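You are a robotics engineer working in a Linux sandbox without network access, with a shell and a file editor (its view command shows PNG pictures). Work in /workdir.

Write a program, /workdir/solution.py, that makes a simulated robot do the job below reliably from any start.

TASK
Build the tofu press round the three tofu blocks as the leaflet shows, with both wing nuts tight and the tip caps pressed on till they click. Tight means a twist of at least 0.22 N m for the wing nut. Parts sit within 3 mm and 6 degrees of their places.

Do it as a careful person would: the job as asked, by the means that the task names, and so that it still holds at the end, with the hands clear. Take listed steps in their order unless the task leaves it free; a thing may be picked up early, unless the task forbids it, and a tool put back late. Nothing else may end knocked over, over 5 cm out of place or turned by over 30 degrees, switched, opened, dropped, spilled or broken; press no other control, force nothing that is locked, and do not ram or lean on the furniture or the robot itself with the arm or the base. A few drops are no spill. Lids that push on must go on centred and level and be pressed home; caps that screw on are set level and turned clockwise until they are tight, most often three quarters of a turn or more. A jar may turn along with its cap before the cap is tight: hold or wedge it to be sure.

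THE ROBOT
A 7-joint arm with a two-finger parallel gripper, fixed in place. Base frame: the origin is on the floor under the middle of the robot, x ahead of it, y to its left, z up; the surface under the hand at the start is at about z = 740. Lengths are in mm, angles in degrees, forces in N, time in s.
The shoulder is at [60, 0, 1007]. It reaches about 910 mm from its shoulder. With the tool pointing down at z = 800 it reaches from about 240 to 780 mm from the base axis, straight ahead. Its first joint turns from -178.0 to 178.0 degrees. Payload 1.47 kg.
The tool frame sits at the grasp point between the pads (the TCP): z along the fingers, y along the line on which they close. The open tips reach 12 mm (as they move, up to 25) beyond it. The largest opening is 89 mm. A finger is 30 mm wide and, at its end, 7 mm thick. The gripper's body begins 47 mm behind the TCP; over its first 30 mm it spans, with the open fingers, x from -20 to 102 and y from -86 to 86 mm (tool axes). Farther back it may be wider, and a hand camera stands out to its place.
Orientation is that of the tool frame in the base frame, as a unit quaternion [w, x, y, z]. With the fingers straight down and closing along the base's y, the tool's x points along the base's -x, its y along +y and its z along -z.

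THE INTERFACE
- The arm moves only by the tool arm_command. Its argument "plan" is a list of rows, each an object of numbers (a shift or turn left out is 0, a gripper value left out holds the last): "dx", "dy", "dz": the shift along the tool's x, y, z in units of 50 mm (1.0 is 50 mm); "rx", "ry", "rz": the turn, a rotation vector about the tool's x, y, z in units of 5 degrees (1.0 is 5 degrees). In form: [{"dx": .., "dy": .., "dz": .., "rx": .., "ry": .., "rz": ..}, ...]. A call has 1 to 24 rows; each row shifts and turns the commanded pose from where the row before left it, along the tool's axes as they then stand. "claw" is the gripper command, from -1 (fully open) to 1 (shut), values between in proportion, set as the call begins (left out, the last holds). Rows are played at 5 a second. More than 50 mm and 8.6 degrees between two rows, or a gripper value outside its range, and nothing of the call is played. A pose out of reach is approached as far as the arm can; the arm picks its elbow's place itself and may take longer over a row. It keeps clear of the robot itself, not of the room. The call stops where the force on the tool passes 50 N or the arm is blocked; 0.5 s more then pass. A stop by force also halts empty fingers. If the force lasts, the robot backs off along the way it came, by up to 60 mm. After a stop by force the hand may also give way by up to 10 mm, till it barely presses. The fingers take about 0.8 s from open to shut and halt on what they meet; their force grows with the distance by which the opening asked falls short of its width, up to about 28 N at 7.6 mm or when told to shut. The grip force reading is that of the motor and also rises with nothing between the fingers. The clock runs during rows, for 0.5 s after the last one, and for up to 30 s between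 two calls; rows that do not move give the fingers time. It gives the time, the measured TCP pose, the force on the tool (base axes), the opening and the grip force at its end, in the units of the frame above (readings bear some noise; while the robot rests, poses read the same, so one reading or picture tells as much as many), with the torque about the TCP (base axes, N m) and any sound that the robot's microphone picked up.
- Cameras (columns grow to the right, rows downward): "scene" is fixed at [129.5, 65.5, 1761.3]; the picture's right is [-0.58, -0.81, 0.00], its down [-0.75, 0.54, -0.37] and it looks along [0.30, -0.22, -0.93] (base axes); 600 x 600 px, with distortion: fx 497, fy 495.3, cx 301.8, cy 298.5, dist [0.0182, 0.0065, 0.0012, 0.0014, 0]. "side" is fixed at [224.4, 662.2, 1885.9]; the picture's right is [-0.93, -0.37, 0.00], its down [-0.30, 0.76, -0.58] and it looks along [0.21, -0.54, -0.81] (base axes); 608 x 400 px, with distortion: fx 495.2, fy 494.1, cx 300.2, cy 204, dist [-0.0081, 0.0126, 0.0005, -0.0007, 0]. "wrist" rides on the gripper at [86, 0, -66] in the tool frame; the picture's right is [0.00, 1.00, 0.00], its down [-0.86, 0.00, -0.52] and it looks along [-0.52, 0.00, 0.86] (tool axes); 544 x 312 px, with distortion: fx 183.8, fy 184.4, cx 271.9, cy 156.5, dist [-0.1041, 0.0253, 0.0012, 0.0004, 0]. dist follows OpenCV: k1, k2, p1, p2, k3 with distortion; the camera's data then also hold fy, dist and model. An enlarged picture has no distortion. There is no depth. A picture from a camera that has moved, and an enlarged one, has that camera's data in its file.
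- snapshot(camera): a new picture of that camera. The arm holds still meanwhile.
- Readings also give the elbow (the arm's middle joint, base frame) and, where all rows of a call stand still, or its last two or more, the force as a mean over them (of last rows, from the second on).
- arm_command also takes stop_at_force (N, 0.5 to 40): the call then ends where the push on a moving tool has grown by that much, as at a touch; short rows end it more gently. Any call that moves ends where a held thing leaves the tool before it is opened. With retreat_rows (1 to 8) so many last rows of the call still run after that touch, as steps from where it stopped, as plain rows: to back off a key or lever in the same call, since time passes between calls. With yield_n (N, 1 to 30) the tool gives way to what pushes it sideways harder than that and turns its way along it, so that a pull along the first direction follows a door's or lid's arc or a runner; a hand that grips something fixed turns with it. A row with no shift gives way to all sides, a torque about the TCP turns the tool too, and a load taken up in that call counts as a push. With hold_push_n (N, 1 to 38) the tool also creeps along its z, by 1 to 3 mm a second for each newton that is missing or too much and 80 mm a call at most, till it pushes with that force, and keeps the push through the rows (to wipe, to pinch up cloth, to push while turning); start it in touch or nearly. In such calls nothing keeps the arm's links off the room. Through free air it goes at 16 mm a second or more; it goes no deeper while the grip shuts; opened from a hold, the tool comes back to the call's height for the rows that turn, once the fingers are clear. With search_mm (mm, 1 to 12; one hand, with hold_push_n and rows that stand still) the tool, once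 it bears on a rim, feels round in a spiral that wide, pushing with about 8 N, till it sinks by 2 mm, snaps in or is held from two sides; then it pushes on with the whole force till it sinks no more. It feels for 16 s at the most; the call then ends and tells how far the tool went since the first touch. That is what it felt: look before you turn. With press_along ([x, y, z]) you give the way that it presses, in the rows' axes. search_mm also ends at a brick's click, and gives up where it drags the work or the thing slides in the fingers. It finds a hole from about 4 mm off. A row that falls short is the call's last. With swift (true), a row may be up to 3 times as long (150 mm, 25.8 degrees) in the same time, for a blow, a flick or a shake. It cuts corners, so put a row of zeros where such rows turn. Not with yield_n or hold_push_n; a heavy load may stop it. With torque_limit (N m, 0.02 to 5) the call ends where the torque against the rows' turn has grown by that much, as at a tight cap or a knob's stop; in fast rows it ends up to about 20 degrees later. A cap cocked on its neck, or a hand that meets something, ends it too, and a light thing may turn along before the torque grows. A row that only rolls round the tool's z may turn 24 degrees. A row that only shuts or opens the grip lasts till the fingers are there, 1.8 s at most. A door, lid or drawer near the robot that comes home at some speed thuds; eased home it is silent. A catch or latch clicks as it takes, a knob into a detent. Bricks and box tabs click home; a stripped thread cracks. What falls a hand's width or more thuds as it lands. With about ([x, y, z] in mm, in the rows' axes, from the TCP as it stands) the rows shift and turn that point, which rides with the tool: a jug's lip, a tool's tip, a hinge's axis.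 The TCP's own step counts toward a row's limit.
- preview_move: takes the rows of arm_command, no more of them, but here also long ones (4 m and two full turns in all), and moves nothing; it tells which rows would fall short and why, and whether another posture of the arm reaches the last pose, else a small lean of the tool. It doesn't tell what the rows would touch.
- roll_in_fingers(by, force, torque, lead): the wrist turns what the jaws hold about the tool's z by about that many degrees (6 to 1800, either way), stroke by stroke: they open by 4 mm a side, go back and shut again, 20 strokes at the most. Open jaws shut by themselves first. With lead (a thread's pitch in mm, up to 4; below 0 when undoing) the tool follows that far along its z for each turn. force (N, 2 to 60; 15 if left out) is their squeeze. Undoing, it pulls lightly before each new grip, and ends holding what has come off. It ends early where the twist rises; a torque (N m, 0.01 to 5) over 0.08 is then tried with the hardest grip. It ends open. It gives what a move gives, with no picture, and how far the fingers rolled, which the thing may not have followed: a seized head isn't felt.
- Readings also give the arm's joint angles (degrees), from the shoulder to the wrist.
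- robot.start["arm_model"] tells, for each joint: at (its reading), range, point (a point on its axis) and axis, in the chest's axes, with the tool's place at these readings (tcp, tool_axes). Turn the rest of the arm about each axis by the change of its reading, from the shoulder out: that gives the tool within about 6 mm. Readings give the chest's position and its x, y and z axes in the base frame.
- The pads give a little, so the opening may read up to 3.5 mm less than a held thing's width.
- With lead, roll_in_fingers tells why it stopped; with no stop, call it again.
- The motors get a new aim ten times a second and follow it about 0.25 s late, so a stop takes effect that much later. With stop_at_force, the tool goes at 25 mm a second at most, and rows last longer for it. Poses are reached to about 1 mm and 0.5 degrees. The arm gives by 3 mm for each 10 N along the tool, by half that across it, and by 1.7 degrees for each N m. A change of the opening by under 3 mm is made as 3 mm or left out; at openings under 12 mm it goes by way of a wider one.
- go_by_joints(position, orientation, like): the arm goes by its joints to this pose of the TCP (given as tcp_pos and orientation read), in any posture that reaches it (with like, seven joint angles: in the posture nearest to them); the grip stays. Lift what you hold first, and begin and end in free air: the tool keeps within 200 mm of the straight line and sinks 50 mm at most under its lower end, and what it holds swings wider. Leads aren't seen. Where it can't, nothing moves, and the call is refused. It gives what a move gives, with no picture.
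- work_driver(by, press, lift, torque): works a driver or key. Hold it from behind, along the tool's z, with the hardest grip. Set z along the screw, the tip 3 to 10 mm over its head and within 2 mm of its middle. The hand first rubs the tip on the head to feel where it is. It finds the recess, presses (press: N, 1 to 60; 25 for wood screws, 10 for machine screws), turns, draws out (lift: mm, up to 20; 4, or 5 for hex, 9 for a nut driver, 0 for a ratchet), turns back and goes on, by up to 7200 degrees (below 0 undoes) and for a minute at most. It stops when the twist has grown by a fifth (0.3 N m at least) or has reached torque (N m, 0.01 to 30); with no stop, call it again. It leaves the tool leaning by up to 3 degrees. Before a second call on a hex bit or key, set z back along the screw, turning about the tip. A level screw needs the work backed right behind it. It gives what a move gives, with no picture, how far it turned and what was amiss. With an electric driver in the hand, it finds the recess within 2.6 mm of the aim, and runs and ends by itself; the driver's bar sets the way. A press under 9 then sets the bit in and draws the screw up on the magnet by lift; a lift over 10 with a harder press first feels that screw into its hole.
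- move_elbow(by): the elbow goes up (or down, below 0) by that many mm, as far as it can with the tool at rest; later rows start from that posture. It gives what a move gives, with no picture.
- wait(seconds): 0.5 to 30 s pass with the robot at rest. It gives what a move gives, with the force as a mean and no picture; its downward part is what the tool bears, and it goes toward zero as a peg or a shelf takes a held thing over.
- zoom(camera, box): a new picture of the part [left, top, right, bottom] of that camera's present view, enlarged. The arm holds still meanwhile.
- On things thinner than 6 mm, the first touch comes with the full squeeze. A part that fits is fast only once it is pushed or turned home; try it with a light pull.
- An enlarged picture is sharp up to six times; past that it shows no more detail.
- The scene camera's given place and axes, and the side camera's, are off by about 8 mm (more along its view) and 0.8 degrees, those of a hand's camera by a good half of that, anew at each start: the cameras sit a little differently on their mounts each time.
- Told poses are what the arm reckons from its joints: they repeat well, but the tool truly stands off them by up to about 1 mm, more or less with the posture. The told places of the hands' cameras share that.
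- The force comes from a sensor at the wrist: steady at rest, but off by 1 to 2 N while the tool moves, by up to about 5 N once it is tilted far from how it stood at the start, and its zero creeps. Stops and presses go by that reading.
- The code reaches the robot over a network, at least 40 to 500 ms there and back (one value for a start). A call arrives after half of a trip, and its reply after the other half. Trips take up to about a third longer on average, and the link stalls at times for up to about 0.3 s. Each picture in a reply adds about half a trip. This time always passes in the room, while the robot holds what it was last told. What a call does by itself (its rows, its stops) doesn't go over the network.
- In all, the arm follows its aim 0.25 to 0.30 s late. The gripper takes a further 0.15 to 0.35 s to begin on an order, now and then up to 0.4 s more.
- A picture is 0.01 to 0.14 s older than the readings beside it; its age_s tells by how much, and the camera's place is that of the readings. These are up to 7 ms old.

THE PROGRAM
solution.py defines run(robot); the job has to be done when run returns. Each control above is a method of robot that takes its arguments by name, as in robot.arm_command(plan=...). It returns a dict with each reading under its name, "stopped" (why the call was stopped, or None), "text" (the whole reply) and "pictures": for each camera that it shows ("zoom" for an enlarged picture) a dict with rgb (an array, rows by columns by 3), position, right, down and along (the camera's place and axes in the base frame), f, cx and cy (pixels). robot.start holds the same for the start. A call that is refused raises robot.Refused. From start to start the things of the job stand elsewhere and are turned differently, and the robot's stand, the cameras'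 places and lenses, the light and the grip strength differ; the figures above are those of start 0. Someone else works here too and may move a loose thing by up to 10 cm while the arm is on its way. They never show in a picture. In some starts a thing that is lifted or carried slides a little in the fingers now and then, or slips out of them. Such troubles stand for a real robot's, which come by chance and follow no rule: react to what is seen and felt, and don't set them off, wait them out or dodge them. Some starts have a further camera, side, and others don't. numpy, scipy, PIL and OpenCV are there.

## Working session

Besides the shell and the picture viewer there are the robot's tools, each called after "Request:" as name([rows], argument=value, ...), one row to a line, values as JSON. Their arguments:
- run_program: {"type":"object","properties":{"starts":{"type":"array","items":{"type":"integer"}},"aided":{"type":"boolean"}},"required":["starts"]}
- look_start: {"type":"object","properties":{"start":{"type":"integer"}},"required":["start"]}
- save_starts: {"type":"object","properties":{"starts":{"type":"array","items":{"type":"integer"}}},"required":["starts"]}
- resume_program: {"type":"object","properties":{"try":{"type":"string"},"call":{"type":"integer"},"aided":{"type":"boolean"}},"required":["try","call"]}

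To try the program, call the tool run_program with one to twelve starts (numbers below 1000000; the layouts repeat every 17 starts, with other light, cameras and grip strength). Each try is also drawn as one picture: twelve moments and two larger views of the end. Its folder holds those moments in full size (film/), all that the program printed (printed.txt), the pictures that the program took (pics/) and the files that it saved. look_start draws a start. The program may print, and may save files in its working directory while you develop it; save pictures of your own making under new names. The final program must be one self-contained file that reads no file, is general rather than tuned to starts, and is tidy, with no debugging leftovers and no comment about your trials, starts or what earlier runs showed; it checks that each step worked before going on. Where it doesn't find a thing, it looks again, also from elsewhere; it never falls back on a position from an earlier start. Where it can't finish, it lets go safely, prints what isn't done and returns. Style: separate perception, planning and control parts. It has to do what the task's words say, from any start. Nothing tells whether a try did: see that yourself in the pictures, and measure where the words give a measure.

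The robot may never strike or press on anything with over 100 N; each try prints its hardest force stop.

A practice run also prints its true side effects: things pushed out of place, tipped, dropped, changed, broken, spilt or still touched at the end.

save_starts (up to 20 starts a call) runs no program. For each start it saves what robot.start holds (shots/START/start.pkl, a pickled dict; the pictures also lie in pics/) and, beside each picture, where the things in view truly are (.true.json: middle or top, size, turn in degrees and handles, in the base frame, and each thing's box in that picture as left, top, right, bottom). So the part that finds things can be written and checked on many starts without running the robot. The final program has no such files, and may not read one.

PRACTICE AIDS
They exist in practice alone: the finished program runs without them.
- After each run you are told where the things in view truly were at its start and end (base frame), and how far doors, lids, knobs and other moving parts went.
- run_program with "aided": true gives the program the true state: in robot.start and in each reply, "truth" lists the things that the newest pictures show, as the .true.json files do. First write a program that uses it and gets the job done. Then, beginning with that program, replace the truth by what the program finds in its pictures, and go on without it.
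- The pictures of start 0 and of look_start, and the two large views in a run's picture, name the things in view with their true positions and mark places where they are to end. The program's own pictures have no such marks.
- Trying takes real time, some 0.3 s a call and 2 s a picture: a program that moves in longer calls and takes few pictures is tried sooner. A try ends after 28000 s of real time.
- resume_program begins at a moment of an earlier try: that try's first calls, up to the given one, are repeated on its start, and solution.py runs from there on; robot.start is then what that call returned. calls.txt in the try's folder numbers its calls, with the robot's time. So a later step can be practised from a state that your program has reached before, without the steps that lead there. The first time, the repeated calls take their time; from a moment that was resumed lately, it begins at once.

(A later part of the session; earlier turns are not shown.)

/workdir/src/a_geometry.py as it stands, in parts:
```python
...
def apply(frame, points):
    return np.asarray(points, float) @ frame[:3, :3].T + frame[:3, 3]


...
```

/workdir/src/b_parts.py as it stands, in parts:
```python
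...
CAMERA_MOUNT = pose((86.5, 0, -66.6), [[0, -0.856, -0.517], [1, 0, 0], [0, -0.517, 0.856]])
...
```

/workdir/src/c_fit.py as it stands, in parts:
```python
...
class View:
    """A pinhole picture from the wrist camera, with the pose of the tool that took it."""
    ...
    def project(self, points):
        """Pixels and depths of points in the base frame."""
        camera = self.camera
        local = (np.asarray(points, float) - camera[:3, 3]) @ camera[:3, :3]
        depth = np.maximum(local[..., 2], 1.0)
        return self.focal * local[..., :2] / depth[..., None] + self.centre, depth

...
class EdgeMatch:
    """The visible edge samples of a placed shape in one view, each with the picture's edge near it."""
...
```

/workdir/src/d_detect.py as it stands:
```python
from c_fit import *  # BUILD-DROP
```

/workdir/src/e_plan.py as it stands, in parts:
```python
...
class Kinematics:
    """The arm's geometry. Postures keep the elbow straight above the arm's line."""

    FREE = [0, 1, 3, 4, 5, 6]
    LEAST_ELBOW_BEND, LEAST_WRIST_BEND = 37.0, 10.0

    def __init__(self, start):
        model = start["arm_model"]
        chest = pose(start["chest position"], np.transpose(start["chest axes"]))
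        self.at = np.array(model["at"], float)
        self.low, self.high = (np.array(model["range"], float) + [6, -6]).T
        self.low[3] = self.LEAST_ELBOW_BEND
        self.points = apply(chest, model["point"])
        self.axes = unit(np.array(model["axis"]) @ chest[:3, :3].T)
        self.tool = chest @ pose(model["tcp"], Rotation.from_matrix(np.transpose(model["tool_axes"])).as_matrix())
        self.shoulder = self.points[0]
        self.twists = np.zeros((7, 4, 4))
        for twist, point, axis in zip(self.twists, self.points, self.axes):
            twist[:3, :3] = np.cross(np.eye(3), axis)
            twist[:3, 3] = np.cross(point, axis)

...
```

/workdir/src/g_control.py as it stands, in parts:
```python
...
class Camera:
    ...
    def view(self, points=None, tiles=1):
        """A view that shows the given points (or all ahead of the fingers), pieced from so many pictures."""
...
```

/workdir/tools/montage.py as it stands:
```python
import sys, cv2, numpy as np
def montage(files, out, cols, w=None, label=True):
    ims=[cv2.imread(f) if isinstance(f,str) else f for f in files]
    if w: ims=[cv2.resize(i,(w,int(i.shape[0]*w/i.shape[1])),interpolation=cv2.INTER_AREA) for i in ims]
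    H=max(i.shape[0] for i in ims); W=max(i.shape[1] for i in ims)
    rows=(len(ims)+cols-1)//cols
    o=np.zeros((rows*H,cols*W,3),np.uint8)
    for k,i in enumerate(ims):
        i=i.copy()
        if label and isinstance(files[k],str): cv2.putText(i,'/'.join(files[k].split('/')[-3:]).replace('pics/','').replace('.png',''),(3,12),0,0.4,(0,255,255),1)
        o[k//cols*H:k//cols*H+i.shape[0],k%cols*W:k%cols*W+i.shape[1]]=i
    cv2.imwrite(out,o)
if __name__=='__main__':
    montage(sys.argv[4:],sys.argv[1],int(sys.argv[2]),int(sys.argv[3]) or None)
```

Request:
run_program(starts=[17,18,19], aided=true)

```text
start 17: the program ran to its end; ended at 192 s after 171 calls; force stops 0; side effects: none; picture: runs/012_start17/film.png
truly, at the start (base frame, mm): tofu press base middle [543.0, -77.0, 815.0], turned 3.0 degrees; drain plate middle [488.0, -255.0, 755.0], turned -90.0 degrees; tofu block middle [594.0, -314.0, 771.0], turned 104.0 degrees; tofu block middle [750.0, -271.0, 761.0], turned -149.0 degrees; tofu block middle [604.0, -460.0, 761.0], turned -114.0 degrees; long wall middle [513.0, 210.0, 780.0], turned -88.0 degrees; short wall middle [393.0, 206.0, 780.0], turned -88.0 degrees; long wall middle [573.0, 213.0, 780.0], turned -88.0 degrees; short wall middle [453.0, 208.0, 780.0], turned -88.0 degrees; press block middle [422.0, -466.0, 762.0], turned 142.0 degrees; cross bar middle [300.0, 175.0, 760.0], turned 107.0 degrees; nylon washer middle [445.0, -342.0, 754.0], turned 37.0 degrees; nylon washer middle [300.0, -349.0, 754.0], turned 161.0 degrees; wing nut middle [303.0, -449.0, 752.0], turned 85.0 degrees; tip cap middle [326.0, -268.0, 758.0], turned 117.0 degrees; wing nut middle [391.0, -278.0, 760.0], turned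 176.0 degrees
truly, at the end (base frame, mm): tofu press base middle [543.0, -77.0, 815.0], turned 3.0 degrees; drain plate middle [488.0, -255.0, 755.0], turned -90.0 degrees; tofu block middle [594.0, -314.0, 771.0], turned 104.0 degrees; tofu block middle [750.0, -271.0, 761.0], turned -149.0 degrees; tofu block middle [604.0, -460.0, 761.0], turned -114.0 degrees; long wall middle [513.0, 210.0, 780.0], turned -88.0 degrees; short wall middle [393.0, 206.0, 780.0], turned -88.0 degrees; long wall middle [573.0, 213.0, 780.0], turned -88.0 degrees; short wall middle [453.0, 208.0, 780.0], turned -88.0 degrees; press block middle [422.0, -466.0, 762.0], turned 142.0 degrees; cross bar middle [300.0, 175.0, 760.0], turned 107.0 degrees; nylon washer middle [445.0, -342.0, 754.0], turned 37.0 degrees; nylon washer middle [300.0, -349.0, 754.0], turned 161.0 degrees; wing nut middle [303.0, -449.0, 752.0], turned 85.0 degrees; tip cap middle [326.0, -268.0, 758.0], turned 117.0 degrees; wing nut middle [391.0, -278.0, 760.0], turned 176.0 degrees
it found no way there; nothing moved [ 248. -269. 1107.] [-67. -50.   0. 144.  20.  64. -68.] [-80. -10.   1. 107.  26.  82. -30.]
149 5

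start 18: the program ran to its end; ended at 193 s after 174 calls; force stops 0; side effects: none; picture: runs/012_start18/film.png
truly, at the start (base frame, mm): tofu press base middle [490.0, 409.0, 815.0], turned 143.0 degrees; drain plate middle [580.0, 209.0, 755.0], turned -136.0 degrees; tofu block middle [677.0, 301.0, 771.0], turned 82.0 degrees; tofu block middle [768.0, 280.0, 761.0], turned -143.0 degrees; tofu block middle [704.0, 228.0, 771.0], turned 150.0 degrees; long wall middle [248.0, 640.0, 780.0], turned -37.0 degrees; short wall middle [177.0, 544.0, 780.0], turned -37.0 degrees; long wall middle [284.0, 688.0, 780.0], turned -37.0 degrees; short wall middle [213.0, 592.0, 780.0], turned -37.0 degrees; press block middle [730.0, 81.0, 766.0], turned 81.0 degrees; cross bar middle [201.0, 432.0, 761.0], turned 159.0 degrees; nylon washer middle [467.0, 100.0, 754.0], turned 170.0 degrees; nylon washer middle [532.0, 76.0, 754.0], turned -125.0 degrees; wing nut middle [682.0, 11.0, 760.0], turned 126.0 degrees; tip cap middle [649.0, -35.0, 758.0], turned -94.0 degrees; wing nut middle [569.0, 103.0, 760.0], turned 115.0 degrees
truly, at the end (base frame, mm): tofu press base middle [490.0, 409.0, 815.0], turned 143.0 degrees; drain plate middle [580.0, 209.0, 755.0], turned -136.0 degrees; tofu block middle [677.0, 301.0, 771.0], turned 82.0 degrees; tofu block middle [768.0, 280.0, 761.0], turned -143.0 degrees; tofu block middle [704.0, 228.0, 771.0], turned 150.0 degrees; long wall middle [248.0, 640.0, 780.0], turned -37.0 degrees; short wall middle [177.0, 544.0, 780.0], turned -37.0 degrees; long wall middle [284.0, 688.0, 780.0], turned -37.0 degrees; short wall middle [213.0, 592.0, 780.0], turned -37.0 degrees; press block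 middle [730.0, 81.0, 766.0], turned 81.0 degrees; cross bar middle [201.0, 432.0, 761.0], turned 159.0 degrees; nylon washer middle [467.0, 100.0, 754.0], turned 170.0 degrees; nylon washer middle [532.0, 76.0, 754.0], turned -125.0 degrees; wing nut middle [682.0, 11.0, 760.0], turned 126.0 degrees; tip cap middle [649.0, -35.0, 758.0], turned -94.0 degrees; wing nut middle [569.0, 103.0, 760.0], turned 115.0 degrees
149 5

start 19: the program ran to its end; ended at 184 s after 173 calls; force stops 0; side effects: none; picture: runs/012_start19/film.png
truly, at the start (base frame, mm): tofu press base middle [425.0, -18.0, 815.0], turned -11.0 degrees; drain plate middle [407.0, -199.0, 755.0], turned 159.0 degrees; tofu block middle [535.0, -215.0, 771.0], turned 70.0 degrees; tofu block middle [539.0, -306.0, 771.0], turned -18.0 degrees; tofu block middle [673.0, -302.0, 761.0], turned 113.0 degrees; long wall middle [468.0, 295.0, 780.0], turned -79.0 degrees; short wall middle [350.0, 272.0, 780.0], turned -79.0 degrees; long wall middle [527.0, 307.0, 780.0], turned -79.0 degrees; short wall middle [409.0, 284.0, 780.0], turned -79.0 degrees; press block middle [438.0, -378.0, 766.0], turned 0.0 degrees; cross bar middle [291.0, 260.0, 764.0], turned -79.0 degrees; nylon washer middle [239.0, -200.0, 751.0], turned 161.0 degrees; nylon washer middle [421.0, -300.0, 754.0], turned -53.0 degrees; wing nut middle [341.0, -465.0, 750.0], turned 114.0 degrees; tip cap middle [295.0, -283.0, 758.0], turned -103.0 degrees; wing nut middle [249.0, -449.0, 752.0], turned -71.0 degrees
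truly, at the end (base frame, mm): tofu press base middle [425.0, -18.0, 815.0], turned -11.0 degrees; drain plate middle [407.0, -199.0, 755.0], turned 159.0 degrees; tofu block middle [535.0, -215.0, 771.0], turned 70.0 degrees; tofu block middle [539.0, -306.0, 771.0], turned -18.0 degrees; tofu block middle [673.0, -302.0, 761.0], turned 113.0 degrees; long wall middle [468.0, 295.0, 780.0], turned -79.0 degrees; short wall middle [350.0, 272.0, 780.0], turned -79.0 degrees; long wall middle [527.0, 307.0, 780.0], turned -79.0 degrees; short wall middle [409.0, 284.0, 780.0], turned -79.0 degrees; press block middle [438.0, -378.0, 766.0], turned 0.0 degrees; cross bar middle [291.0, 260.0, 764.0], turned -79.0 degrees; nylon washer middle [239.0, -200.0, 751.0], turned 161.0 degrees; nylon washer middle [421.0, -300.0, 754.0], turned -53.0 degrees; wing nut middle [341.0, -465.0, 750.0], turned 114.0 degrees; tip cap middle [295.0, -283.0, 758.0], turned -103.0 degrees; wing nut middle [249.0, -449.0, 752.0], turned -71.0 degrees
it found no way there; nothing moved [ 206. -277. 1120.] [ -79.  -43.    0.  133.   22.   80. -115.] [-85. -19.  -1. 115.  25.  85. -33.]
147 5
```

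```bash
cd /workdir && python3 - <<'E'
s=open('src/e_plan.py').read()
s=s.replace("""    LEAST_ELBOW_BEND, LEAST_WRIST_BEND = 37.0, 10.0
""","""    FARTHEST_BACK, LEAST_ELBOW_BEND, LEAST_WRIST_BEND = -34.0, 37.0, 10.0
""").replace("        self.low[3] = self.LEAST_ELBOW_BEND\n","        self.low[[1, 3]] = self.FARTHEST_BACK, self.LEAST_ELBOW_BEND\n")
open('src/e_plan.py','w').write(s)
E
df -h /workdir | tail -1; du -sh runs
```

```text
/dev/vda        252G  1.8G   80G   3% /
256M	runs
```

Request:
run_program(starts=[20,21,22,23,24,25,26,28,29,30,31,32], aided=true)

```text
start 20: the program ran to its end; ended at 174 s after 172 calls; force stops 0; side effects: none; picture: runs/013_start20/film.png
truly, at the start (base frame, mm): tofu press base middle [517.0, 364.0, 815.0], turned -38.0 degrees; drain plate middle [653.0, 175.0, 755.0], turned -45.0 degrees; tofu block middle [738.0, 259.0, 771.0], turned -53.0 degrees; tofu block middle [747.0, 190.0, 771.0], turned -45.0 degrees; tofu block middle [881.0, 182.0, 761.0], turned -45.0 degrees; long wall middle [279.0, 599.0, 780.0], turned -37.0 degrees; short wall middle [206.0, 504.0, 780.0], turned -37.0 degrees; long wall middle [315.0, 647.0, 780.0], turned -37.0 degrees; short wall middle [242.0, 551.0, 780.0], turned -37.0 degrees; press block middle [789.0, 58.0, 766.0], turned -145.0 degrees; cross bar middle [170.0, 456.0, 764.0], turned -37.0 degrees; nylon washer middle [740.0, -45.0, 744.0], turned -42.0 degrees; nylon washer middle [491.0, 55.0, 751.0], turned 83.0 degrees; wing nut middle [568.0, 67.0, 760.0], turned -45.0 degrees; tip cap middle [630.0, -68.0, 758.0], turned 126.0 degrees; wing nut middle [677.0, 15.0, 760.0], turned -96.0 degrees
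truly, at the end (base frame, mm): tofu press base middle [517.0, 364.0, 815.0], turned -38.0 degrees; drain plate middle [653.0, 175.0, 755.0], turned -45.0 degrees; tofu block middle [738.0, 259.0, 771.0], turned -53.0 degrees; tofu block middle [747.0, 190.0, 771.0], turned -45.0 degrees; tofu block middle [881.0, 182.0, 761.0], turned -45.0 degrees; long wall middle [279.0, 599.0, 780.0], turned -37.0 degrees; short wall middle [206.0, 504.0, 780.0], turned -37.0 degrees; long wall middle [315.0, 647.0, 780.0], turned -37.0 degrees; short wall middle [242.0, 551.0, 780.0], turned -37.0 degrees; press block middle [789.0, 58.0, 766.0], turned -145.0 degrees; cross bar middle [170.0, 456.0, 764.0], turned -37.0 degrees; nylon washer middle [740.0, -45.0, 744.0], turned -42.0 degrees; nylon washer middle [491.0, 55.0, 751.0], turned 83.0 degrees; wing nut middle [568.0, 67.0, 760.0], turned -45.0 degrees; tip cap middle [630.0, -68.0, 758.0], turned 126.0 degrees; wing nut middle [677.0, 15.0, 760.0], turned -96.0 degrees
149 4

start 21: the program ran to its end; ended at 234 s after 170 calls; force stops 0; side effects: none; picture: runs/013_start21/film.png
truly, at the start (base frame, mm): tofu press base middle [536.0, 278.0, 815.0], turned 77.0 degrees; drain plate middle [667.0, 94.0, 755.0], turned -45.0 degrees; tofu block middle [868.0, 296.0, 761.0], turned 98.0 degrees; tofu block middle [824.0, 50.0, 771.0], turned -175.0 degrees; tofu block middle [742.0, 230.0, 766.0], turned 106.0 degrees; long wall middle [328.0, 503.0, 780.0], turned -58.0 degrees; short wall middle [227.0, 439.0, 780.0], turned -58.0 degrees; long wall middle [379.0, 535.0, 780.0], turned -58.0 degrees; short wall middle [277.0, 471.0, 780.0], turned -58.0 degrees; press block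 middle [781.0, -30.0, 766.0], turned -31.0 degrees; cross bar middle [152.0, 362.0, 752.0], turned -56.0 degrees; nylon washer middle [585.0, 84.0, 754.0], turned 31.0 degrees; nylon washer middle [494.0, -7.0, 754.0], turned -14.0 degrees; wing nut middle [661.0, 6.0, 760.0], turned -128.0 degrees; tip cap middle [653.0, -69.0, 758.0], turned 116.0 degrees; wing nut middle [563.0, -71.0, 760.0], turned 81.0 degrees
truly, at the end (base frame, mm): tofu press base middle [536.0, 278.0, 815.0], turned 77.0 degrees; drain plate middle [667.0, 94.0, 755.0], turned -45.0 degrees; tofu block middle [868.0, 296.0, 761.0], turned 98.0 degrees; tofu block middle [824.0, 50.0, 771.0], turned -175.0 degrees; tofu block middle [742.0, 230.0, 766.0], turned 106.0 degrees; long wall middle [328.0, 503.0, 780.0], turned -58.0 degrees; short wall middle [227.0, 439.0, 780.0], turned -58.0 degrees; long wall middle [379.0, 535.0, 780.0], turned -58.0 degrees; short wall middle [277.0, 471.0, 780.0], turned -58.0 degrees; press block middle [781.0, -30.0, 766.0], turned -31.0 degrees; cross bar middle [152.0, 362.0, 752.0], turned -56.0 degrees; nylon washer middle [585.0, 84.0, 754.0], turned 31.0 degrees; nylon washer middle [494.0, -7.0, 754.0], turned -14.0 degrees; wing nut middle [661.0, 6.0, 760.0], turned -128.0 degrees; tip cap middle [653.0, -69.0, 758.0], turned 116.0 degrees; wing nut middle [563.0, -71.0, 760.0], turned 81.0 degrees
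it found no way there; nothing moved [ 25. 314. 905.] [119. -21.   0. 153. -41.  63. 104.] [  33.  -21.   -0.  153.   41.   63. -104.]
186 5

start 22: the program ran to its end; ended at 257 s after 178 calls; force stops 0; side effects: none; picture: runs/013_start22/film.png
truly, at the start (base frame, mm): tofu press base middle [533.0, -25.0, 815.0], turned 127.0 degrees; drain plate middle [488.0, -255.0, 755.0], turned -90.0 degrees; tofu block middle [607.0, -230.0, 771.0], turned -179.0 degrees; tofu block middle [624.0, -318.0, 769.0], turned 129.0 degrees; tofu block middle [506.0, -372.0, 771.0], turned -43.0 degrees; long wall middle [538.0, 309.0, 780.0], turned -95.0 degrees; short wall middle [419.0, 320.0, 780.0], turned -95.0 degrees; long wall middle [598.0, 303.0, 780.0], turned -95.0 degrees; short wall middle [479.0, 314.0, 780.0], turned -95.0 degrees; press block middle [411.0, -412.0, 766.0], turned -56.0 degrees; cross bar middle [359.0, 326.0, 764.0], turned -95.0 degrees; nylon washer middle [368.0, -213.0, 754.0], turned 143.0 degrees; nylon washer middle [289.0, -326.0, 751.0], turned -114.0 degrees; wing nut middle [316.0, -234.0, 760.0], turned -40.0 degrees; tip cap middle [430.0, -247.0, 758.0], turned 85.0 degrees; wing nut middle [391.0, -289.0, 760.0], turned -10.0 degrees
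truly, at the end (base frame, mm): tofu press base middle [533.0, -25.0, 815.0], turned 127.0 degrees; drain plate middle [488.0, -255.0, 755.0], turned -90.0 degrees; tofu block middle [607.0, -230.0, 771.0], turned -179.0 degrees; tofu block middle [624.0, -318.0, 769.0], turned 129.0 degrees; tofu block middle [506.0, -372.0, 771.0], turned -43.0 degrees; long wall middle [538.0, 309.0, 780.0], turned -95.0 degrees; short wall middle [419.0, 320.0, 780.0], turned -95.0 degrees; long wall middle [598.0, 303.0, 780.0], turned -95.0 degrees; short wall middle [479.0, 314.0, 780.0], turned -95.0 degrees; press block middle [411.0, -412.0, 766.0], turned -56.0 degrees; cross bar middle [359.0, 326.0, 764.0], turned -95.0 degrees; nylon washer middle [368.0, -213.0, 754.0], turned 143.0 degrees; nylon washer middle [289.0, -326.0, 751.0], turned -114.0 degrees; wing nut middle [316.0, -234.0, 760.0], turned -40.0 degrees; tip cap middle [430.0, -247.0, 758.0], turned 85.0 degrees; wing nut middle [391.0, -289.0, 760.0], turned -10.0 degrees
200 5

start 23: the program ran to its end; ended at 244 s after 176 calls; force stops 0; side effects: none; picture: runs/013_start23/film.png
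truly, at the start (base frame, mm): tofu press base middle [397.0, 339.0, 815.0], turned 28.0 degrees; drain plate middle [521.0, 162.0, 755.0], turned -78.0 degrees; tofu block middle [784.0, 282.0, 761.0], turned -40.0 degrees; tofu block middle [686.0, 281.0, 767.0], turned 84.0 degrees; tofu block middle [595.0, 305.0, 771.0], turned -112.0 degrees; long wall middle [204.0, 623.0, 780.0], turned -56.0 degrees; short wall middle [105.0, 555.0, 780.0], turned -56.0 degrees; long wall middle [253.0, 657.0, 780.0], turned -56.0 degrees; short wall middle [154.0, 589.0, 780.0], turned -56.0 degrees; press block middle [648.0, 113.0, 766.0], turned 45.0 degrees; cross bar middle [55.0, 521.0, 764.0], turned -56.0 degrees; nylon washer middle [498.0, 11.0, 754.0], turned 130.0 degrees; nylon washer middle [479.0, 71.0, 754.0], turned -159.0 degrees; wing nut middle [395.0, 110.0, 760.0], turned 45.0 degrees; tip cap middle [679.0, 68.0, 758.0], turned -114.0 degrees; wing nut middle [568.0, -76.0, 750.0], turned -164.0 degrees
truly, at the end (base frame, mm): tofu press base middle [397.0, 339.0, 815.0], turned 28.0 degrees; drain plate middle [521.0, 162.0, 755.0], turned -78.0 degrees; tofu block middle [784.0, 282.0, 761.0], turned -40.0 degrees; tofu block middle [686.0, 281.0, 767.0], turned 84.0 degrees; tofu block middle [595.0, 305.0, 771.0], turned -112.0 degrees; long wall middle [204.0, 623.0, 780.0], turned -56.0 degrees; short wall middle [105.0, 555.0, 780.0], turned -56.0 degrees; long wall middle [253.0, 657.0, 780.0], turned -56.0 degrees; short wall middle [154.0, 589.0, 780.0], turned -56.0 degrees; press block middle [648.0, 113.0, 766.0], turned 45.0 degrees; cross bar middle [55.0, 521.0, 764.0], turned -56.0 degrees; nylon washer middle [498.0, 11.0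, 754.0], turned 130.0 degrees; nylon washer middle [479.0, 71.0, 754.0], turned -159.0 degrees; wing nut middle [395.0, 110.0, 760.0], turned 45.0 degrees; tip cap middle [679.0, 68.0, 758.0], turned -114.0 degrees; wing nut middle [568.0, -76.0, 750.0], turned -164.0 degrees
192 5

start 24: the program ran to its end; ended at 180 s after 176 calls; force stops 0; side effects: none; picture: runs/013_start24/film.png
truly, at the start (base frame, mm): tofu press base middle [384.0, 358.0, 815.0], turned 175.0 degrees; drain plate middle [596.0, 235.0, 755.0], turned -45.0 degrees; tofu block middle [692.0, 351.0, 766.0], turned -56.0 degrees; tofu block middle [617.0, 325.0, 771.0], turned -106.0 degrees; tofu block middle [781.0, 223.0, 771.0], turned 85.0 degrees; long wall middle [237.0, 661.0, 780.0], turned -54.0 degrees; short wall middle [139.0, 592.0, 780.0], turned -54.0 degrees; long wall middle [286.0, 696.0, 780.0], turned -54.0 degrees; short wall middle [188.0, 627.0, 780.0], turned -54.0 degrees; press block middle [689.0, 52.0, 763.0], turned -119.0 degrees; cross bar middle [90.0, 557.0, 764.0], turned -54.0 degrees; nylon washer middle [489.0, 180.0, 754.0], turned 78.0 degrees; nylon washer middle [537.0, 22.0, 754.0], turned 78.0 degrees; wing nut middle [534.0, 204.0, 760.0], turned -47.0 degrees; tip cap middle [570.0, -26.0, 748.0], turned 132.0 degrees; wing nut middle [591.0, 148.0, 760.0], turned 151.0 degrees
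truly, at the end (base frame, mm): tofu press base middle [384.0, 358.0, 815.0], turned 175.0 degrees; drain plate middle [596.0, 235.0, 755.0], turned -45.0 degrees; tofu block middle [692.0, 351.0, 766.0], turned -56.0 degrees; tofu block middle [617.0, 325.0, 771.0], turned -106.0 degrees; tofu block middle [781.0, 223.0, 771.0], turned 85.0 degrees; long wall middle [237.0, 661.0, 780.0], turned -54.0 degrees; short wall middle [139.0, 592.0, 780.0], turned -54.0 degrees; long wall middle [286.0, 696.0, 780.0], turned -54.0 degrees; short wall middle [188.0, 627.0, 780.0], turned -54.0 degrees; press block middle [689.0, 52.0, 763.0], turned -119.0 degrees; cross bar middle [90.0, 557.0, 764.0], turned -54.0 degrees; nylon washer middle [489.0, 180.0, 754.0], turned 78.0 degrees; nylon washer middle [537.0, 22.0, 754.0], turned 78.0 degrees; wing nut middle [534.0, 204.0, 760.0], turned -47.0 degrees; tip cap middle [570.0, -26.0, 748.0], turned 132.0 degrees; wing nut middle [591.0, 148.0, 760.0], turned 151.0 degrees
155 5

start 25: the program ran to its end; ended at 210 s after 174 calls; force stops 0; side effects: none; picture: runs/013_start25/film.png
truly, at the start (base frame, mm): tofu press base middle [422.0, -128.0, 815.0], turned -158.0 degrees; drain plate middle [487.0, -354.0, 755.0], turned -90.0 degrees; tofu block middle [656.0, -331.0, 761.0], turned 159.0 degrees; tofu block middle [686.0, -472.0, 761.0], turned -93.0 degrees; tofu block middle [560.0, -395.0, 771.0], turned -171.0 degrees; long wall middle [546.0, 240.0, 780.0], turned -72.0 degrees; short wall middle [431.0, 204.0, 780.0], turned -72.0 degrees; long wall middle [603.0, 259.0, 780.0], turned -72.0 degrees; short wall middle [488.0, 222.0, 780.0], turned -72.0 degrees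; press block middle [493.0, -566.0, 762.0], turned -117.0 degrees; cross bar middle [346.0, 195.0, 762.0], turned -57.0 degrees; nylon washer middle [421.0, -305.0, 754.0], turned 125.0 degrees; nylon washer middle [361.0, -559.0, 744.0], turned -19.0 degrees; wing nut middle [314.0, -312.0, 760.0], turned -17.0 degrees; tip cap middle [391.0, -444.0, 758.0], turned -113.0 degrees; wing nut middle [309.0, -396.0, 760.0], turned -171.0 degrees
truly, at the end (base frame, mm): tofu press base middle [422.0, -128.0, 815.0], turned -158.0 degrees; drain plate middle [487.0, -354.0, 755.0], turned -90.0 degrees; tofu block middle [656.0, -331.0, 761.0], turned 159.0 degrees; tofu block middle [686.0, -472.0, 761.0], turned -93.0 degrees; tofu block middle [560.0, -395.0, 771.0], turned -171.0 degrees; long wall middle [546.0, 240.0, 780.0], turned -72.0 degrees; short wall middle [431.0, 204.0, 780.0], turned -72.0 degrees; long wall middle [603.0, 259.0, 780.0], turned -72.0 degrees; short wall middle [488.0, 222.0, 780.0], turned -72.0 degrees; press block middle [493.0, -566.0, 762.0], turned -117.0 degrees; cross bar middle [346.0, 195.0, 762.0], turned -57.0 degrees; nylon washer middle [421.0, -305.0, 754.0], turned 125.0 degrees; nylon washer middle [361.0, -559.0, 744.0], turned -19.0 degrees; wing nut middle [314.0, -312.0, 760.0], turned -17.0 degrees; tip cap middle [391.0, -444.0, 758.0], turned -113.0 degrees; wing nut middle [309.0, -396.0, 760.0], turned -171.0 degrees
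175 5

start 26: the program ran to its end; ended at 254 s after 177 calls; force stops 0; side effects: none; picture: runs/013_start26/film.png
truly, at the start (base frame, mm): tofu press base middle [523.0, -190.0, 815.0], turned -90.0 degrees; drain plate middle [454.0, -391.0, 755.0], turned 50.0 degrees; tofu block middle [642.0, -351.0, 761.0], turned -41.0 degrees; tofu block middle [728.0, -482.0, 761.0], turned 41.0 degrees; tofu block middle [541.0, -623.0, 755.0], turned -99.0 degrees; long wall middle [516.0, 131.0, 780.0], turned -89.0 degrees; short wall middle [396.0, 128.0, 780.0], turned -89.0 degrees; long wall middle [576.0, 133.0, 780.0], turned -89.0 degrees; short wall middle [456.0, 130.0, 780.0], turned -89.0 degrees; press block middle [488.0, -528.0, 766.0], turned 0.0 degrees; cross bar middle [336.0, 127.0, 764.0], turned -89.0 degrees; nylon washer middle [336.0, -386.0, 754.0], turned 33.0 degrees; nylon washer middle [287.0, -366.0, 750.0], turned -42.0 degrees; wing nut middle [316.0, -458.0, 760.0], turned -5.0 degrees; tip cap middle [464.0, -598.0, 748.0], turned 2.0 degrees; wing nut middle [346.0, -560.0, 760.0], turned -17.0 degrees
truly, at the end (base frame, mm): tofu press base middle [523.0, -190.0, 815.0], turned -90.0 degrees; drain plate middle [454.0, -391.0, 755.0], turned 50.0 degrees; tofu block middle [642.0, -351.0, 761.0], turned -41.0 degrees; tofu block middle [728.0, -482.0, 761.0], turned 41.0 degrees; tofu block middle [541.0, -623.0, 755.0], turned -99.0 degrees; long wall middle [516.0, 131.0, 780.0], turned -89.0 degrees; short wall middle [396.0, 128.0, 780.0], turned -89.0 degrees; long wall middle [576.0, 133.0, 780.0], turned -89.0 degrees; short wall middle [456.0, 130.0, 780.0], turned -89.0 degrees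; press block middle [488.0, -528.0, 766.0], turned 0.0 degrees; cross bar middle [336.0, 127.0, 764.0], turned -89.0 degrees; nylon washer middle [336.0, -386.0, 754.0], turned 33.0 degrees; nylon washer middle [287.0, -366.0, 750.0], turned -42.0 degrees; wing nut middle [316.0, -458.0, 760.0], turned -5.0 degrees; tip cap middle [464.0, -598.0, 748.0], turned 2.0 degrees; wing nut middle [346.0, -560.0, 760.0], turned -17.0 degrees
199 5

start 28: the program ran to its end; ended at 184 s after 176 calls; force stops 0; side effects: none; picture: runs/013_start28/film.png
truly, at the start (base frame, mm): tofu press base middle [491.0, -17.0, 815.0], turned -164.0 degrees; drain plate middle [496.0, -208.0, 755.0], turned -153.0 degrees; tofu block middle [642.0, -220.0, 761.0], turned -178.0 degrees; tofu block middle [715.0, -332.0, 761.0], turned 0.0 degrees; tofu block middle [687.0, -448.0, 761.0], turned -54.0 degrees; long wall middle [513.0, 261.0, 780.0], turned -94.0 degrees; short wall middle [394.0, 268.0, 780.0], turned -94.0 degrees; long wall middle [573.0, 257.0, 780.0], turned -94.0 degrees; short wall middle [453.0, 265.0, 780.0], turned -94.0 degrees; press block middle [450.0, -464.0, 762.0], turned -31.0 degrees; cross bar middle [360.0, 301.0, 762.0], turned 86.0 degrees; nylon washer middle [382.0, -318.0, 754.0], turned 106.0 degrees; nylon washer middle [348.0, -261.0, 754.0], turned -146.0 degrees; wing nut middle [437.0, -368.0, 760.0], turned -154.0 degrees; tip cap middle [296.0, -412.0, 758.0], turned -27.0 degrees; wing nut middle [490.0, -296.0, 760.0], turned -20.0 degrees
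truly, at the end (base frame, mm): tofu press base middle [491.0, -17.0, 815.0], turned -164.0 degrees; drain plate middle [496.0, -208.0, 755.0], turned -153.0 degrees; tofu block middle [642.0, -220.0, 761.0], turned -178.0 degrees; tofu block middle [715.0, -332.0, 761.0], turned 0.0 degrees; tofu block middle [687.0, -448.0, 761.0], turned -54.0 degrees; long wall middle [513.0, 261.0, 780.0], turned -94.0 degrees; short wall middle [394.0, 268.0, 780.0], turned -94.0 degrees; long wall middle [573.0, 257.0, 780.0], turned -94.0 degrees; short wall middle [453.0, 265.0, 780.0], turned -94.0 degrees; press block middle [450.0, -464.0, 762.0], turned -31.0 degrees; cross bar middle [360.0, 301.0, 762.0], turned 86.0 degrees; nylon washer middle [382.0, -318.0, 754.0], turned 106.0 degrees; nylon washer middle [348.0, -261.0, 754.0], turned -146.0 degrees; wing nut middle [437.0, -368.0, 760.0], turned -154.0 degrees; tip cap middle [296.0, -412.0, 758.0], turned -27.0 degrees; wing nut middle [490.0, -296.0, 760.0], turned -20.0 degrees
159 5

start 29: the program ran to its end; ended at 197 s after 176 calls; force stops 0; side effects: none; picture: runs/013_start29/film.png
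truly, at the start (base frame, mm): tofu press base middle [470.0, -40.0, 815.0], turned -178.0 degrees; drain plate middle [488.0, -255.0, 755.0], turned -90.0 degrees; tofu block middle [691.0, -252.0, 761.0], turned 71.0 degrees; tofu block middle [760.0, -347.0, 761.0], turned 63.0 degrees; tofu block middle [664.0, -344.0, 761.0], turned 143.0 degrees; long wall middle [517.0, 225.0, 780.0], turned -83.0 degrees; short wall middle [398.0, 209.0, 780.0], turned -83.0 degrees; long wall middle [577.0, 232.0, 780.0], turned -83.0 degrees; short wall middle [458.0, 217.0, 780.0], turned -83.0 degrees; press block middle [488.0, -378.0, 766.0], turned 0.0 degrees; cross bar middle [326.0, 240.0, 764.0], turned 91.0 degrees; nylon washer middle [392.0, -207.0, 754.0], turned 6.0 degrees; nylon washer middle [400.0, -300.0, 754.0], turned -5.0 degrees; wing nut middle [465.0, -450.0, 749.0], turned 176.0 degrees; tip cap middle [368.0, -400.0, 758.0], turned -123.0 degrees; wing nut middle [334.0, -246.0, 760.0], turned 151.0 degrees
truly, at the end (base frame, mm): tofu press base middle [470.0, -40.0, 815.0], turned -178.0 degrees; drain plate middle [488.0, -255.0, 755.0], turned -90.0 degrees; tofu block middle [691.0, -252.0, 761.0], turned 71.0 degrees; tofu block middle [760.0, -347.0, 761.0], turned 63.0 degrees; tofu block middle [664.0, -344.0, 761.0], turned 143.0 degrees; long wall middle [517.0, 225.0, 780.0], turned -83.0 degrees; short wall middle [398.0, 209.0, 780.0], turned -83.0 degrees; long wall middle [577.0, 232.0, 780.0], turned -83.0 degrees; short wall middle [458.0, 217.0, 780.0], turned -83.0 degrees; press block middle [488.0, -378.0, 766.0], turned 0.0 degrees; cross bar middle [326.0, 240.0, 764.0], turned 91.0 degrees; nylon washer middle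 [392.0, -207.0, 754.0], turned 6.0 degrees; nylon washer middle [400.0, -300.0, 754.0], turned -5.0 degrees; wing nut middle [465.0, -450.0, 749.0], turned 176.0 degrees; tip cap middle [391.0, -352.0, 758.0], turned -126.0 degrees; wing nut middle [334.0, -246.0, 760.0], turned 151.0 degrees
166 5

start 30: the program ran to its end; ended at 247 s after 174 calls; force stops 0; side effects: none; picture: runs/013_start30/film.png
truly, at the start (base frame, mm): tofu press base middle [393.0, 432.0, 815.0], turned 40.0 degrees; drain plate middle [559.0, 275.0, 755.0], turned -43.0 degrees; tofu block middle [686.0, 366.0, 765.0], turned -109.0 degrees; tofu block middle [795.0, 258.0, 765.0], turned 64.0 degrees; tofu block middle [719.0, 278.0, 771.0], turned 165.0 degrees; long wall middle [209.0, 654.0, 780.0], turned -48.0 degrees; short wall middle [121.0, 573.0, 780.0], turned -48.0 degrees; long wall middle [254.0, 694.0, 780.0], turned -48.0 degrees; short wall middle [165.0, 613.0, 780.0], turned -48.0 degrees; press block middle [683.0, 132.0, 764.0], turned 56.0 degrees; cross bar middle [48.0, 494.0, 751.0], turned 132.0 degrees; nylon washer middle [520.0, 39.0, 751.0], turned 43.0 degrees; nylon washer middle [558.0, 183.0, 754.0], turned 52.0 degrees; wing nut middle [590.0, 71.0, 760.0], turned -132.0 degrees; tip cap middle [432.0, 206.0, 758.0], turned -178.0 degrees; wing nut middle [410.0, 122.0, 749.0], turned -43.0 degrees
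truly, at the end (base frame, mm): tofu press base middle [393.0, 432.0, 815.0], turned 40.0 degrees; drain plate middle [559.0, 275.0, 755.0], turned -43.0 degrees; tofu block middle [686.0, 366.0, 765.0], turned -109.0 degrees; tofu block middle [795.0, 258.0, 765.0], turned 64.0 degrees; tofu block middle [719.0, 278.0, 771.0], turned 165.0 degrees; long wall middle [209.0, 654.0, 780.0], turned -48.0 degrees; short wall middle [121.0, 573.0, 780.0], turned -48.0 degrees; long wall middle [254.0, 694.0, 780.0], turned -48.0 degrees; short wall middle [165.0, 613.0, 780.0], turned -48.0 degrees; press block middle [683.0, 132.0, 764.0], turned 56.0 degrees; cross bar middle [48.0, 494.0, 751.0], turned 132.0 degrees; nylon washer middle [520.0, 39.0, 751.0], turned 43.0 degrees; nylon washer middle [558.0, 183.0, 754.0], turned 52.0 degrees; wing nut middle [590.0, 71.0, 760.0], turned -132.0 degrees; tip cap middle [432.0, 206.0, 758.0], turned -178.0 degrees; wing nut middle [410.0, 122.0, 749.0], turned -43.0 degrees
190 5

start 31: the program ran to its end; ended at 196 s after 171 calls; force stops 0; side effects: none; picture: runs/013_start31/film.png
truly, at the start (base frame, mm): tofu press base middle [410.0, 260.0, 815.0], turned 39.0 degrees; drain plate middle [596.0, 165.0, 755.0], turned -45.0 degrees; tofu block middle [707.0, 298.0, 755.0], turned -164.0 degrees; tofu block middle [769.0, 230.0, 755.0], turned -154.0 degrees; tofu block middle [833.0, 86.0, 755.0], turned -15.0 degrees; long wall middle [271.0, 565.0, 780.0], turned -30.0 degrees; short wall middle [211.0, 461.0, 780.0], turned -30.0 degrees; long wall middle [301.0, 617.0, 780.0], turned -30.0 degrees; short wall middle [241.0, 513.0, 780.0], turned -30.0 degrees; press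 block middle [683.0, 78.0, 766.0], turned 45.0 degrees; cross bar middle [181.0, 409.0, 764.0], turned -30.0 degrees; nylon washer middle [533.0, 89.0, 754.0], turned 172.0 degrees; nylon washer middle [459.0, 111.0, 754.0], turned 137.0 degrees; wing nut middle [721.0, 20.0, 754.0], turned 141.0 degrees; tip cap middle [575.0, 60.0, 758.0], turned -81.0 degrees; wing nut middle [646.0, 6.0, 760.0], turned 135.0 degrees
truly, at the end (base frame, mm): tofu press base middle [410.0, 260.0, 815.0], turned 39.0 degrees; drain plate middle [596.0, 165.0, 755.0], turned -45.0 degrees; tofu block middle [707.0, 298.0, 755.0], turned -164.0 degrees; tofu block middle [769.0, 230.0, 755.0], turned -154.0 degrees; tofu block middle [833.0, 86.0, 755.0], turned -15.0 degrees; long wall middle [271.0, 565.0, 780.0], turned -30.0 degrees; short wall middle [211.0, 461.0, 780.0], turned -30.0 degrees; long wall middle [301.0, 617.0, 780.0], turned -30.0 degrees; short wall middle [241.0, 513.0, 780.0], turned -30.0 degrees; press block middle [683.0, 78.0, 766.0], turned 45.0 degrees; cross bar middle [181.0, 409.0, 764.0], turned -30.0 degrees; nylon washer middle [533.0, 89.0, 754.0], turned 172.0 degrees; nylon washer middle [459.0, 111.0, 754.0], turned 137.0 degrees; wing nut middle [721.0, 20.0, 754.0], turned 141.0 degrees; tip cap middle [575.0, 60.0, 758.0], turned -81.0 degrees; wing nut middle [597.0, 31.0, 760.0], turned 132.0 degrees
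162 4

start 32: the program ran to its end; ended at 202 s after 172 calls; force stops 0; side effects: none; picture: runs/013_start32/film.png
truly, at the start (base frame, mm): tofu press base middle [485.0, -49.0, 815.0], turned 165.0 degrees; drain plate middle [326.0, -465.0, 751.0], turned 96.0 degrees; tofu block middle [597.0, -226.0, 761.0], turned -12.0 degrees; tofu block middle [585.0, -310.0, 767.0], turned -108.0 degrees; tofu block middle [488.0, -469.0, 761.0], turned -3.0 degrees; long wall middle [480.0, 269.0, 780.0], turned -97.0 degrees; short wall middle [361.0, 284.0, 780.0], turned -97.0 degrees; long wall middle [540.0, 262.0, 780.0], turned -97.0 degrees; short wall middle [421.0, 277.0, 780.0], turned -97.0 degrees; press block middle [414.0, -295.0, 766.0], turned 96.0 degrees; cross bar middle [302.0, 292.0, 764.0], turned -97.0 degrees; nylon washer middle [238.0, -281.0, 751.0], turned 111.0 degrees; nylon washer middle [418.0, -382.0, 754.0], turned 21.0 degrees; wing nut middle [335.0, -330.0, 760.0], turned 79.0 degrees; tip cap middle [317.0, -207.0, 758.0], turned 101.0 degrees; wing nut middle [436.0, -465.0, 750.0], turned 169.0 degrees
truly, at the end (base frame, mm): tofu press base middle [485.0, -49.0, 815.0], turned 165.0 degrees; drain plate middle [326.0, -465.0, 751.0], turned 96.0 degrees; tofu block middle [597.0, -226.0, 761.0], turned -12.0 degrees; tofu block middle [585.0, -310.0, 767.0], turned -108.0 degrees; tofu block middle [488.0, -469.0, 761.0], turned -3.0 degrees; long wall middle [480.0, 269.0, 780.0], turned -97.0 degrees; short wall middle [361.0, 284.0, 780.0], turned -97.0 degrees; long wall middle [540.0, 262.0, 780.0], turned -97.0 degrees; short wall middle [421.0, 277.0, 780.0], turned -97.0 degrees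; press block middle [414.0, -295.0, 766.0], turned 96.0 degrees; cross bar middle [302.0, 292.0, 764.0], turned -97.0 degrees; nylon washer middle [238.0, -281.0, 751.0], turned 111.0 degrees; nylon washer middle [418.0, -382.0, 754.0], turned 21.0 degrees; wing nut middle [335.0, -330.0, 760.0], turned 79.0 degrees; tip cap middle [317.0, -207.0, 758.0], turned 101.0 degrees; wing nut middle [436.0, -465.0, 750.0], turned 169.0 degrees
169 5
```

```bash
cd /workdir && mkdir -p data/survey && for d in runs/012_* runs/013_*; do s=${d##*start}; cp $d/survey.pkl data/survey/$s.pkl; done; rm -rf runs/00* runs/010*; cat > tools/load.py <<'E'
import sys,pickle,glob,os,time
sys.path[:0]=['/workdir/src','/workdir/tools']
os.environ['OMP_NUM_THREADS']=os.environ['OPENBLAS_NUM_THREADS']='1'
from c_fit import *
from montage import montage
cv2.setNumThreads(1)
np.set_printoptions(suppress=True,linewidth=170,precision=2)
STARTS=sorted(int(os.path.basename(f)[:-4]) for f in glob.glob('/workdir/data/survey/*.pkl'))
def load(s,mount=CAMERA_MOUNT,only=None):
    out,truth=pickle.load(open(f'/workdir/data/survey/{s}.pkl','rb')); V={}
    for tag,png,f,c,tool,w in out:
        if only and (tag if isinstance(tag,str) else tag[0]) not in only: continue
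        V.setdefault(tag,[]).append(View(cv2.imdecode(png,1),f,c,tool,mount,w))
    return V,truth
def show(view,items=(),k=1,g=.7):
    a=cv2.resize((255*(view.rgb[:,:,::-1]/255)**g).astype(np.uint8),None,fx=k,fy=k,interpolation=cv2.INTER_CUBIC)
    for shape,frame in items:
        m=EdgeMatch(shape,frame,view,.4)
        for p,s in zip(m.pixels,m.support): cv2.circle(a,tuple(int(v) for v in np.round(((p+.5)*k-.5)*8)),7,(0,255,0) if s>.3 else (0,0,255),-1,cv2.LINE_AA,3)
    return a
def crop(view,shape,frame,size=160,draw=True):
    p=view.project(apply(frame,shape.corners))[0]; c=(p.min(0)+p.max(0))/2; r=max((p.max(0)-p.min(0)).max()*.7,8); k=size/2/r
    M=np.array([[k,0,size/2-k*c[0]],[0,k,size/2-k*c[1]]])
    a=cv2.warpAffine((255*(view.rgb[:,:,::-1]/255)**.7).astype(np.uint8),M,(size,size),flags=cv2.INTER_CUBIC)
    if draw:
        m=EdgeMatch(shape,frame,view,.4)
        for q,s in zip(m.pixels@M[:,:2].T+M[:,2],m.support): cv2.circle(a,tuple(int(v) for v in np.round(q*8)),7,(0,255,0) if s>.3 else (0,0,255),-1,cv2.LINE_AA,3)
    return a
E
cd tools && python3 - <<'E'
from load import *
ims=[]
for s in (17,20,23,26,28,30):
    V,t=load(s,only=['over']); ims+=[show(v) for v in V['over']]
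print(V['over'][0].rgb.shape,V['over'][0].focal)
montage(ims,'/tmp/m.png',3,600)
E
```

```text
(596, 1051, 3) 350.6
```

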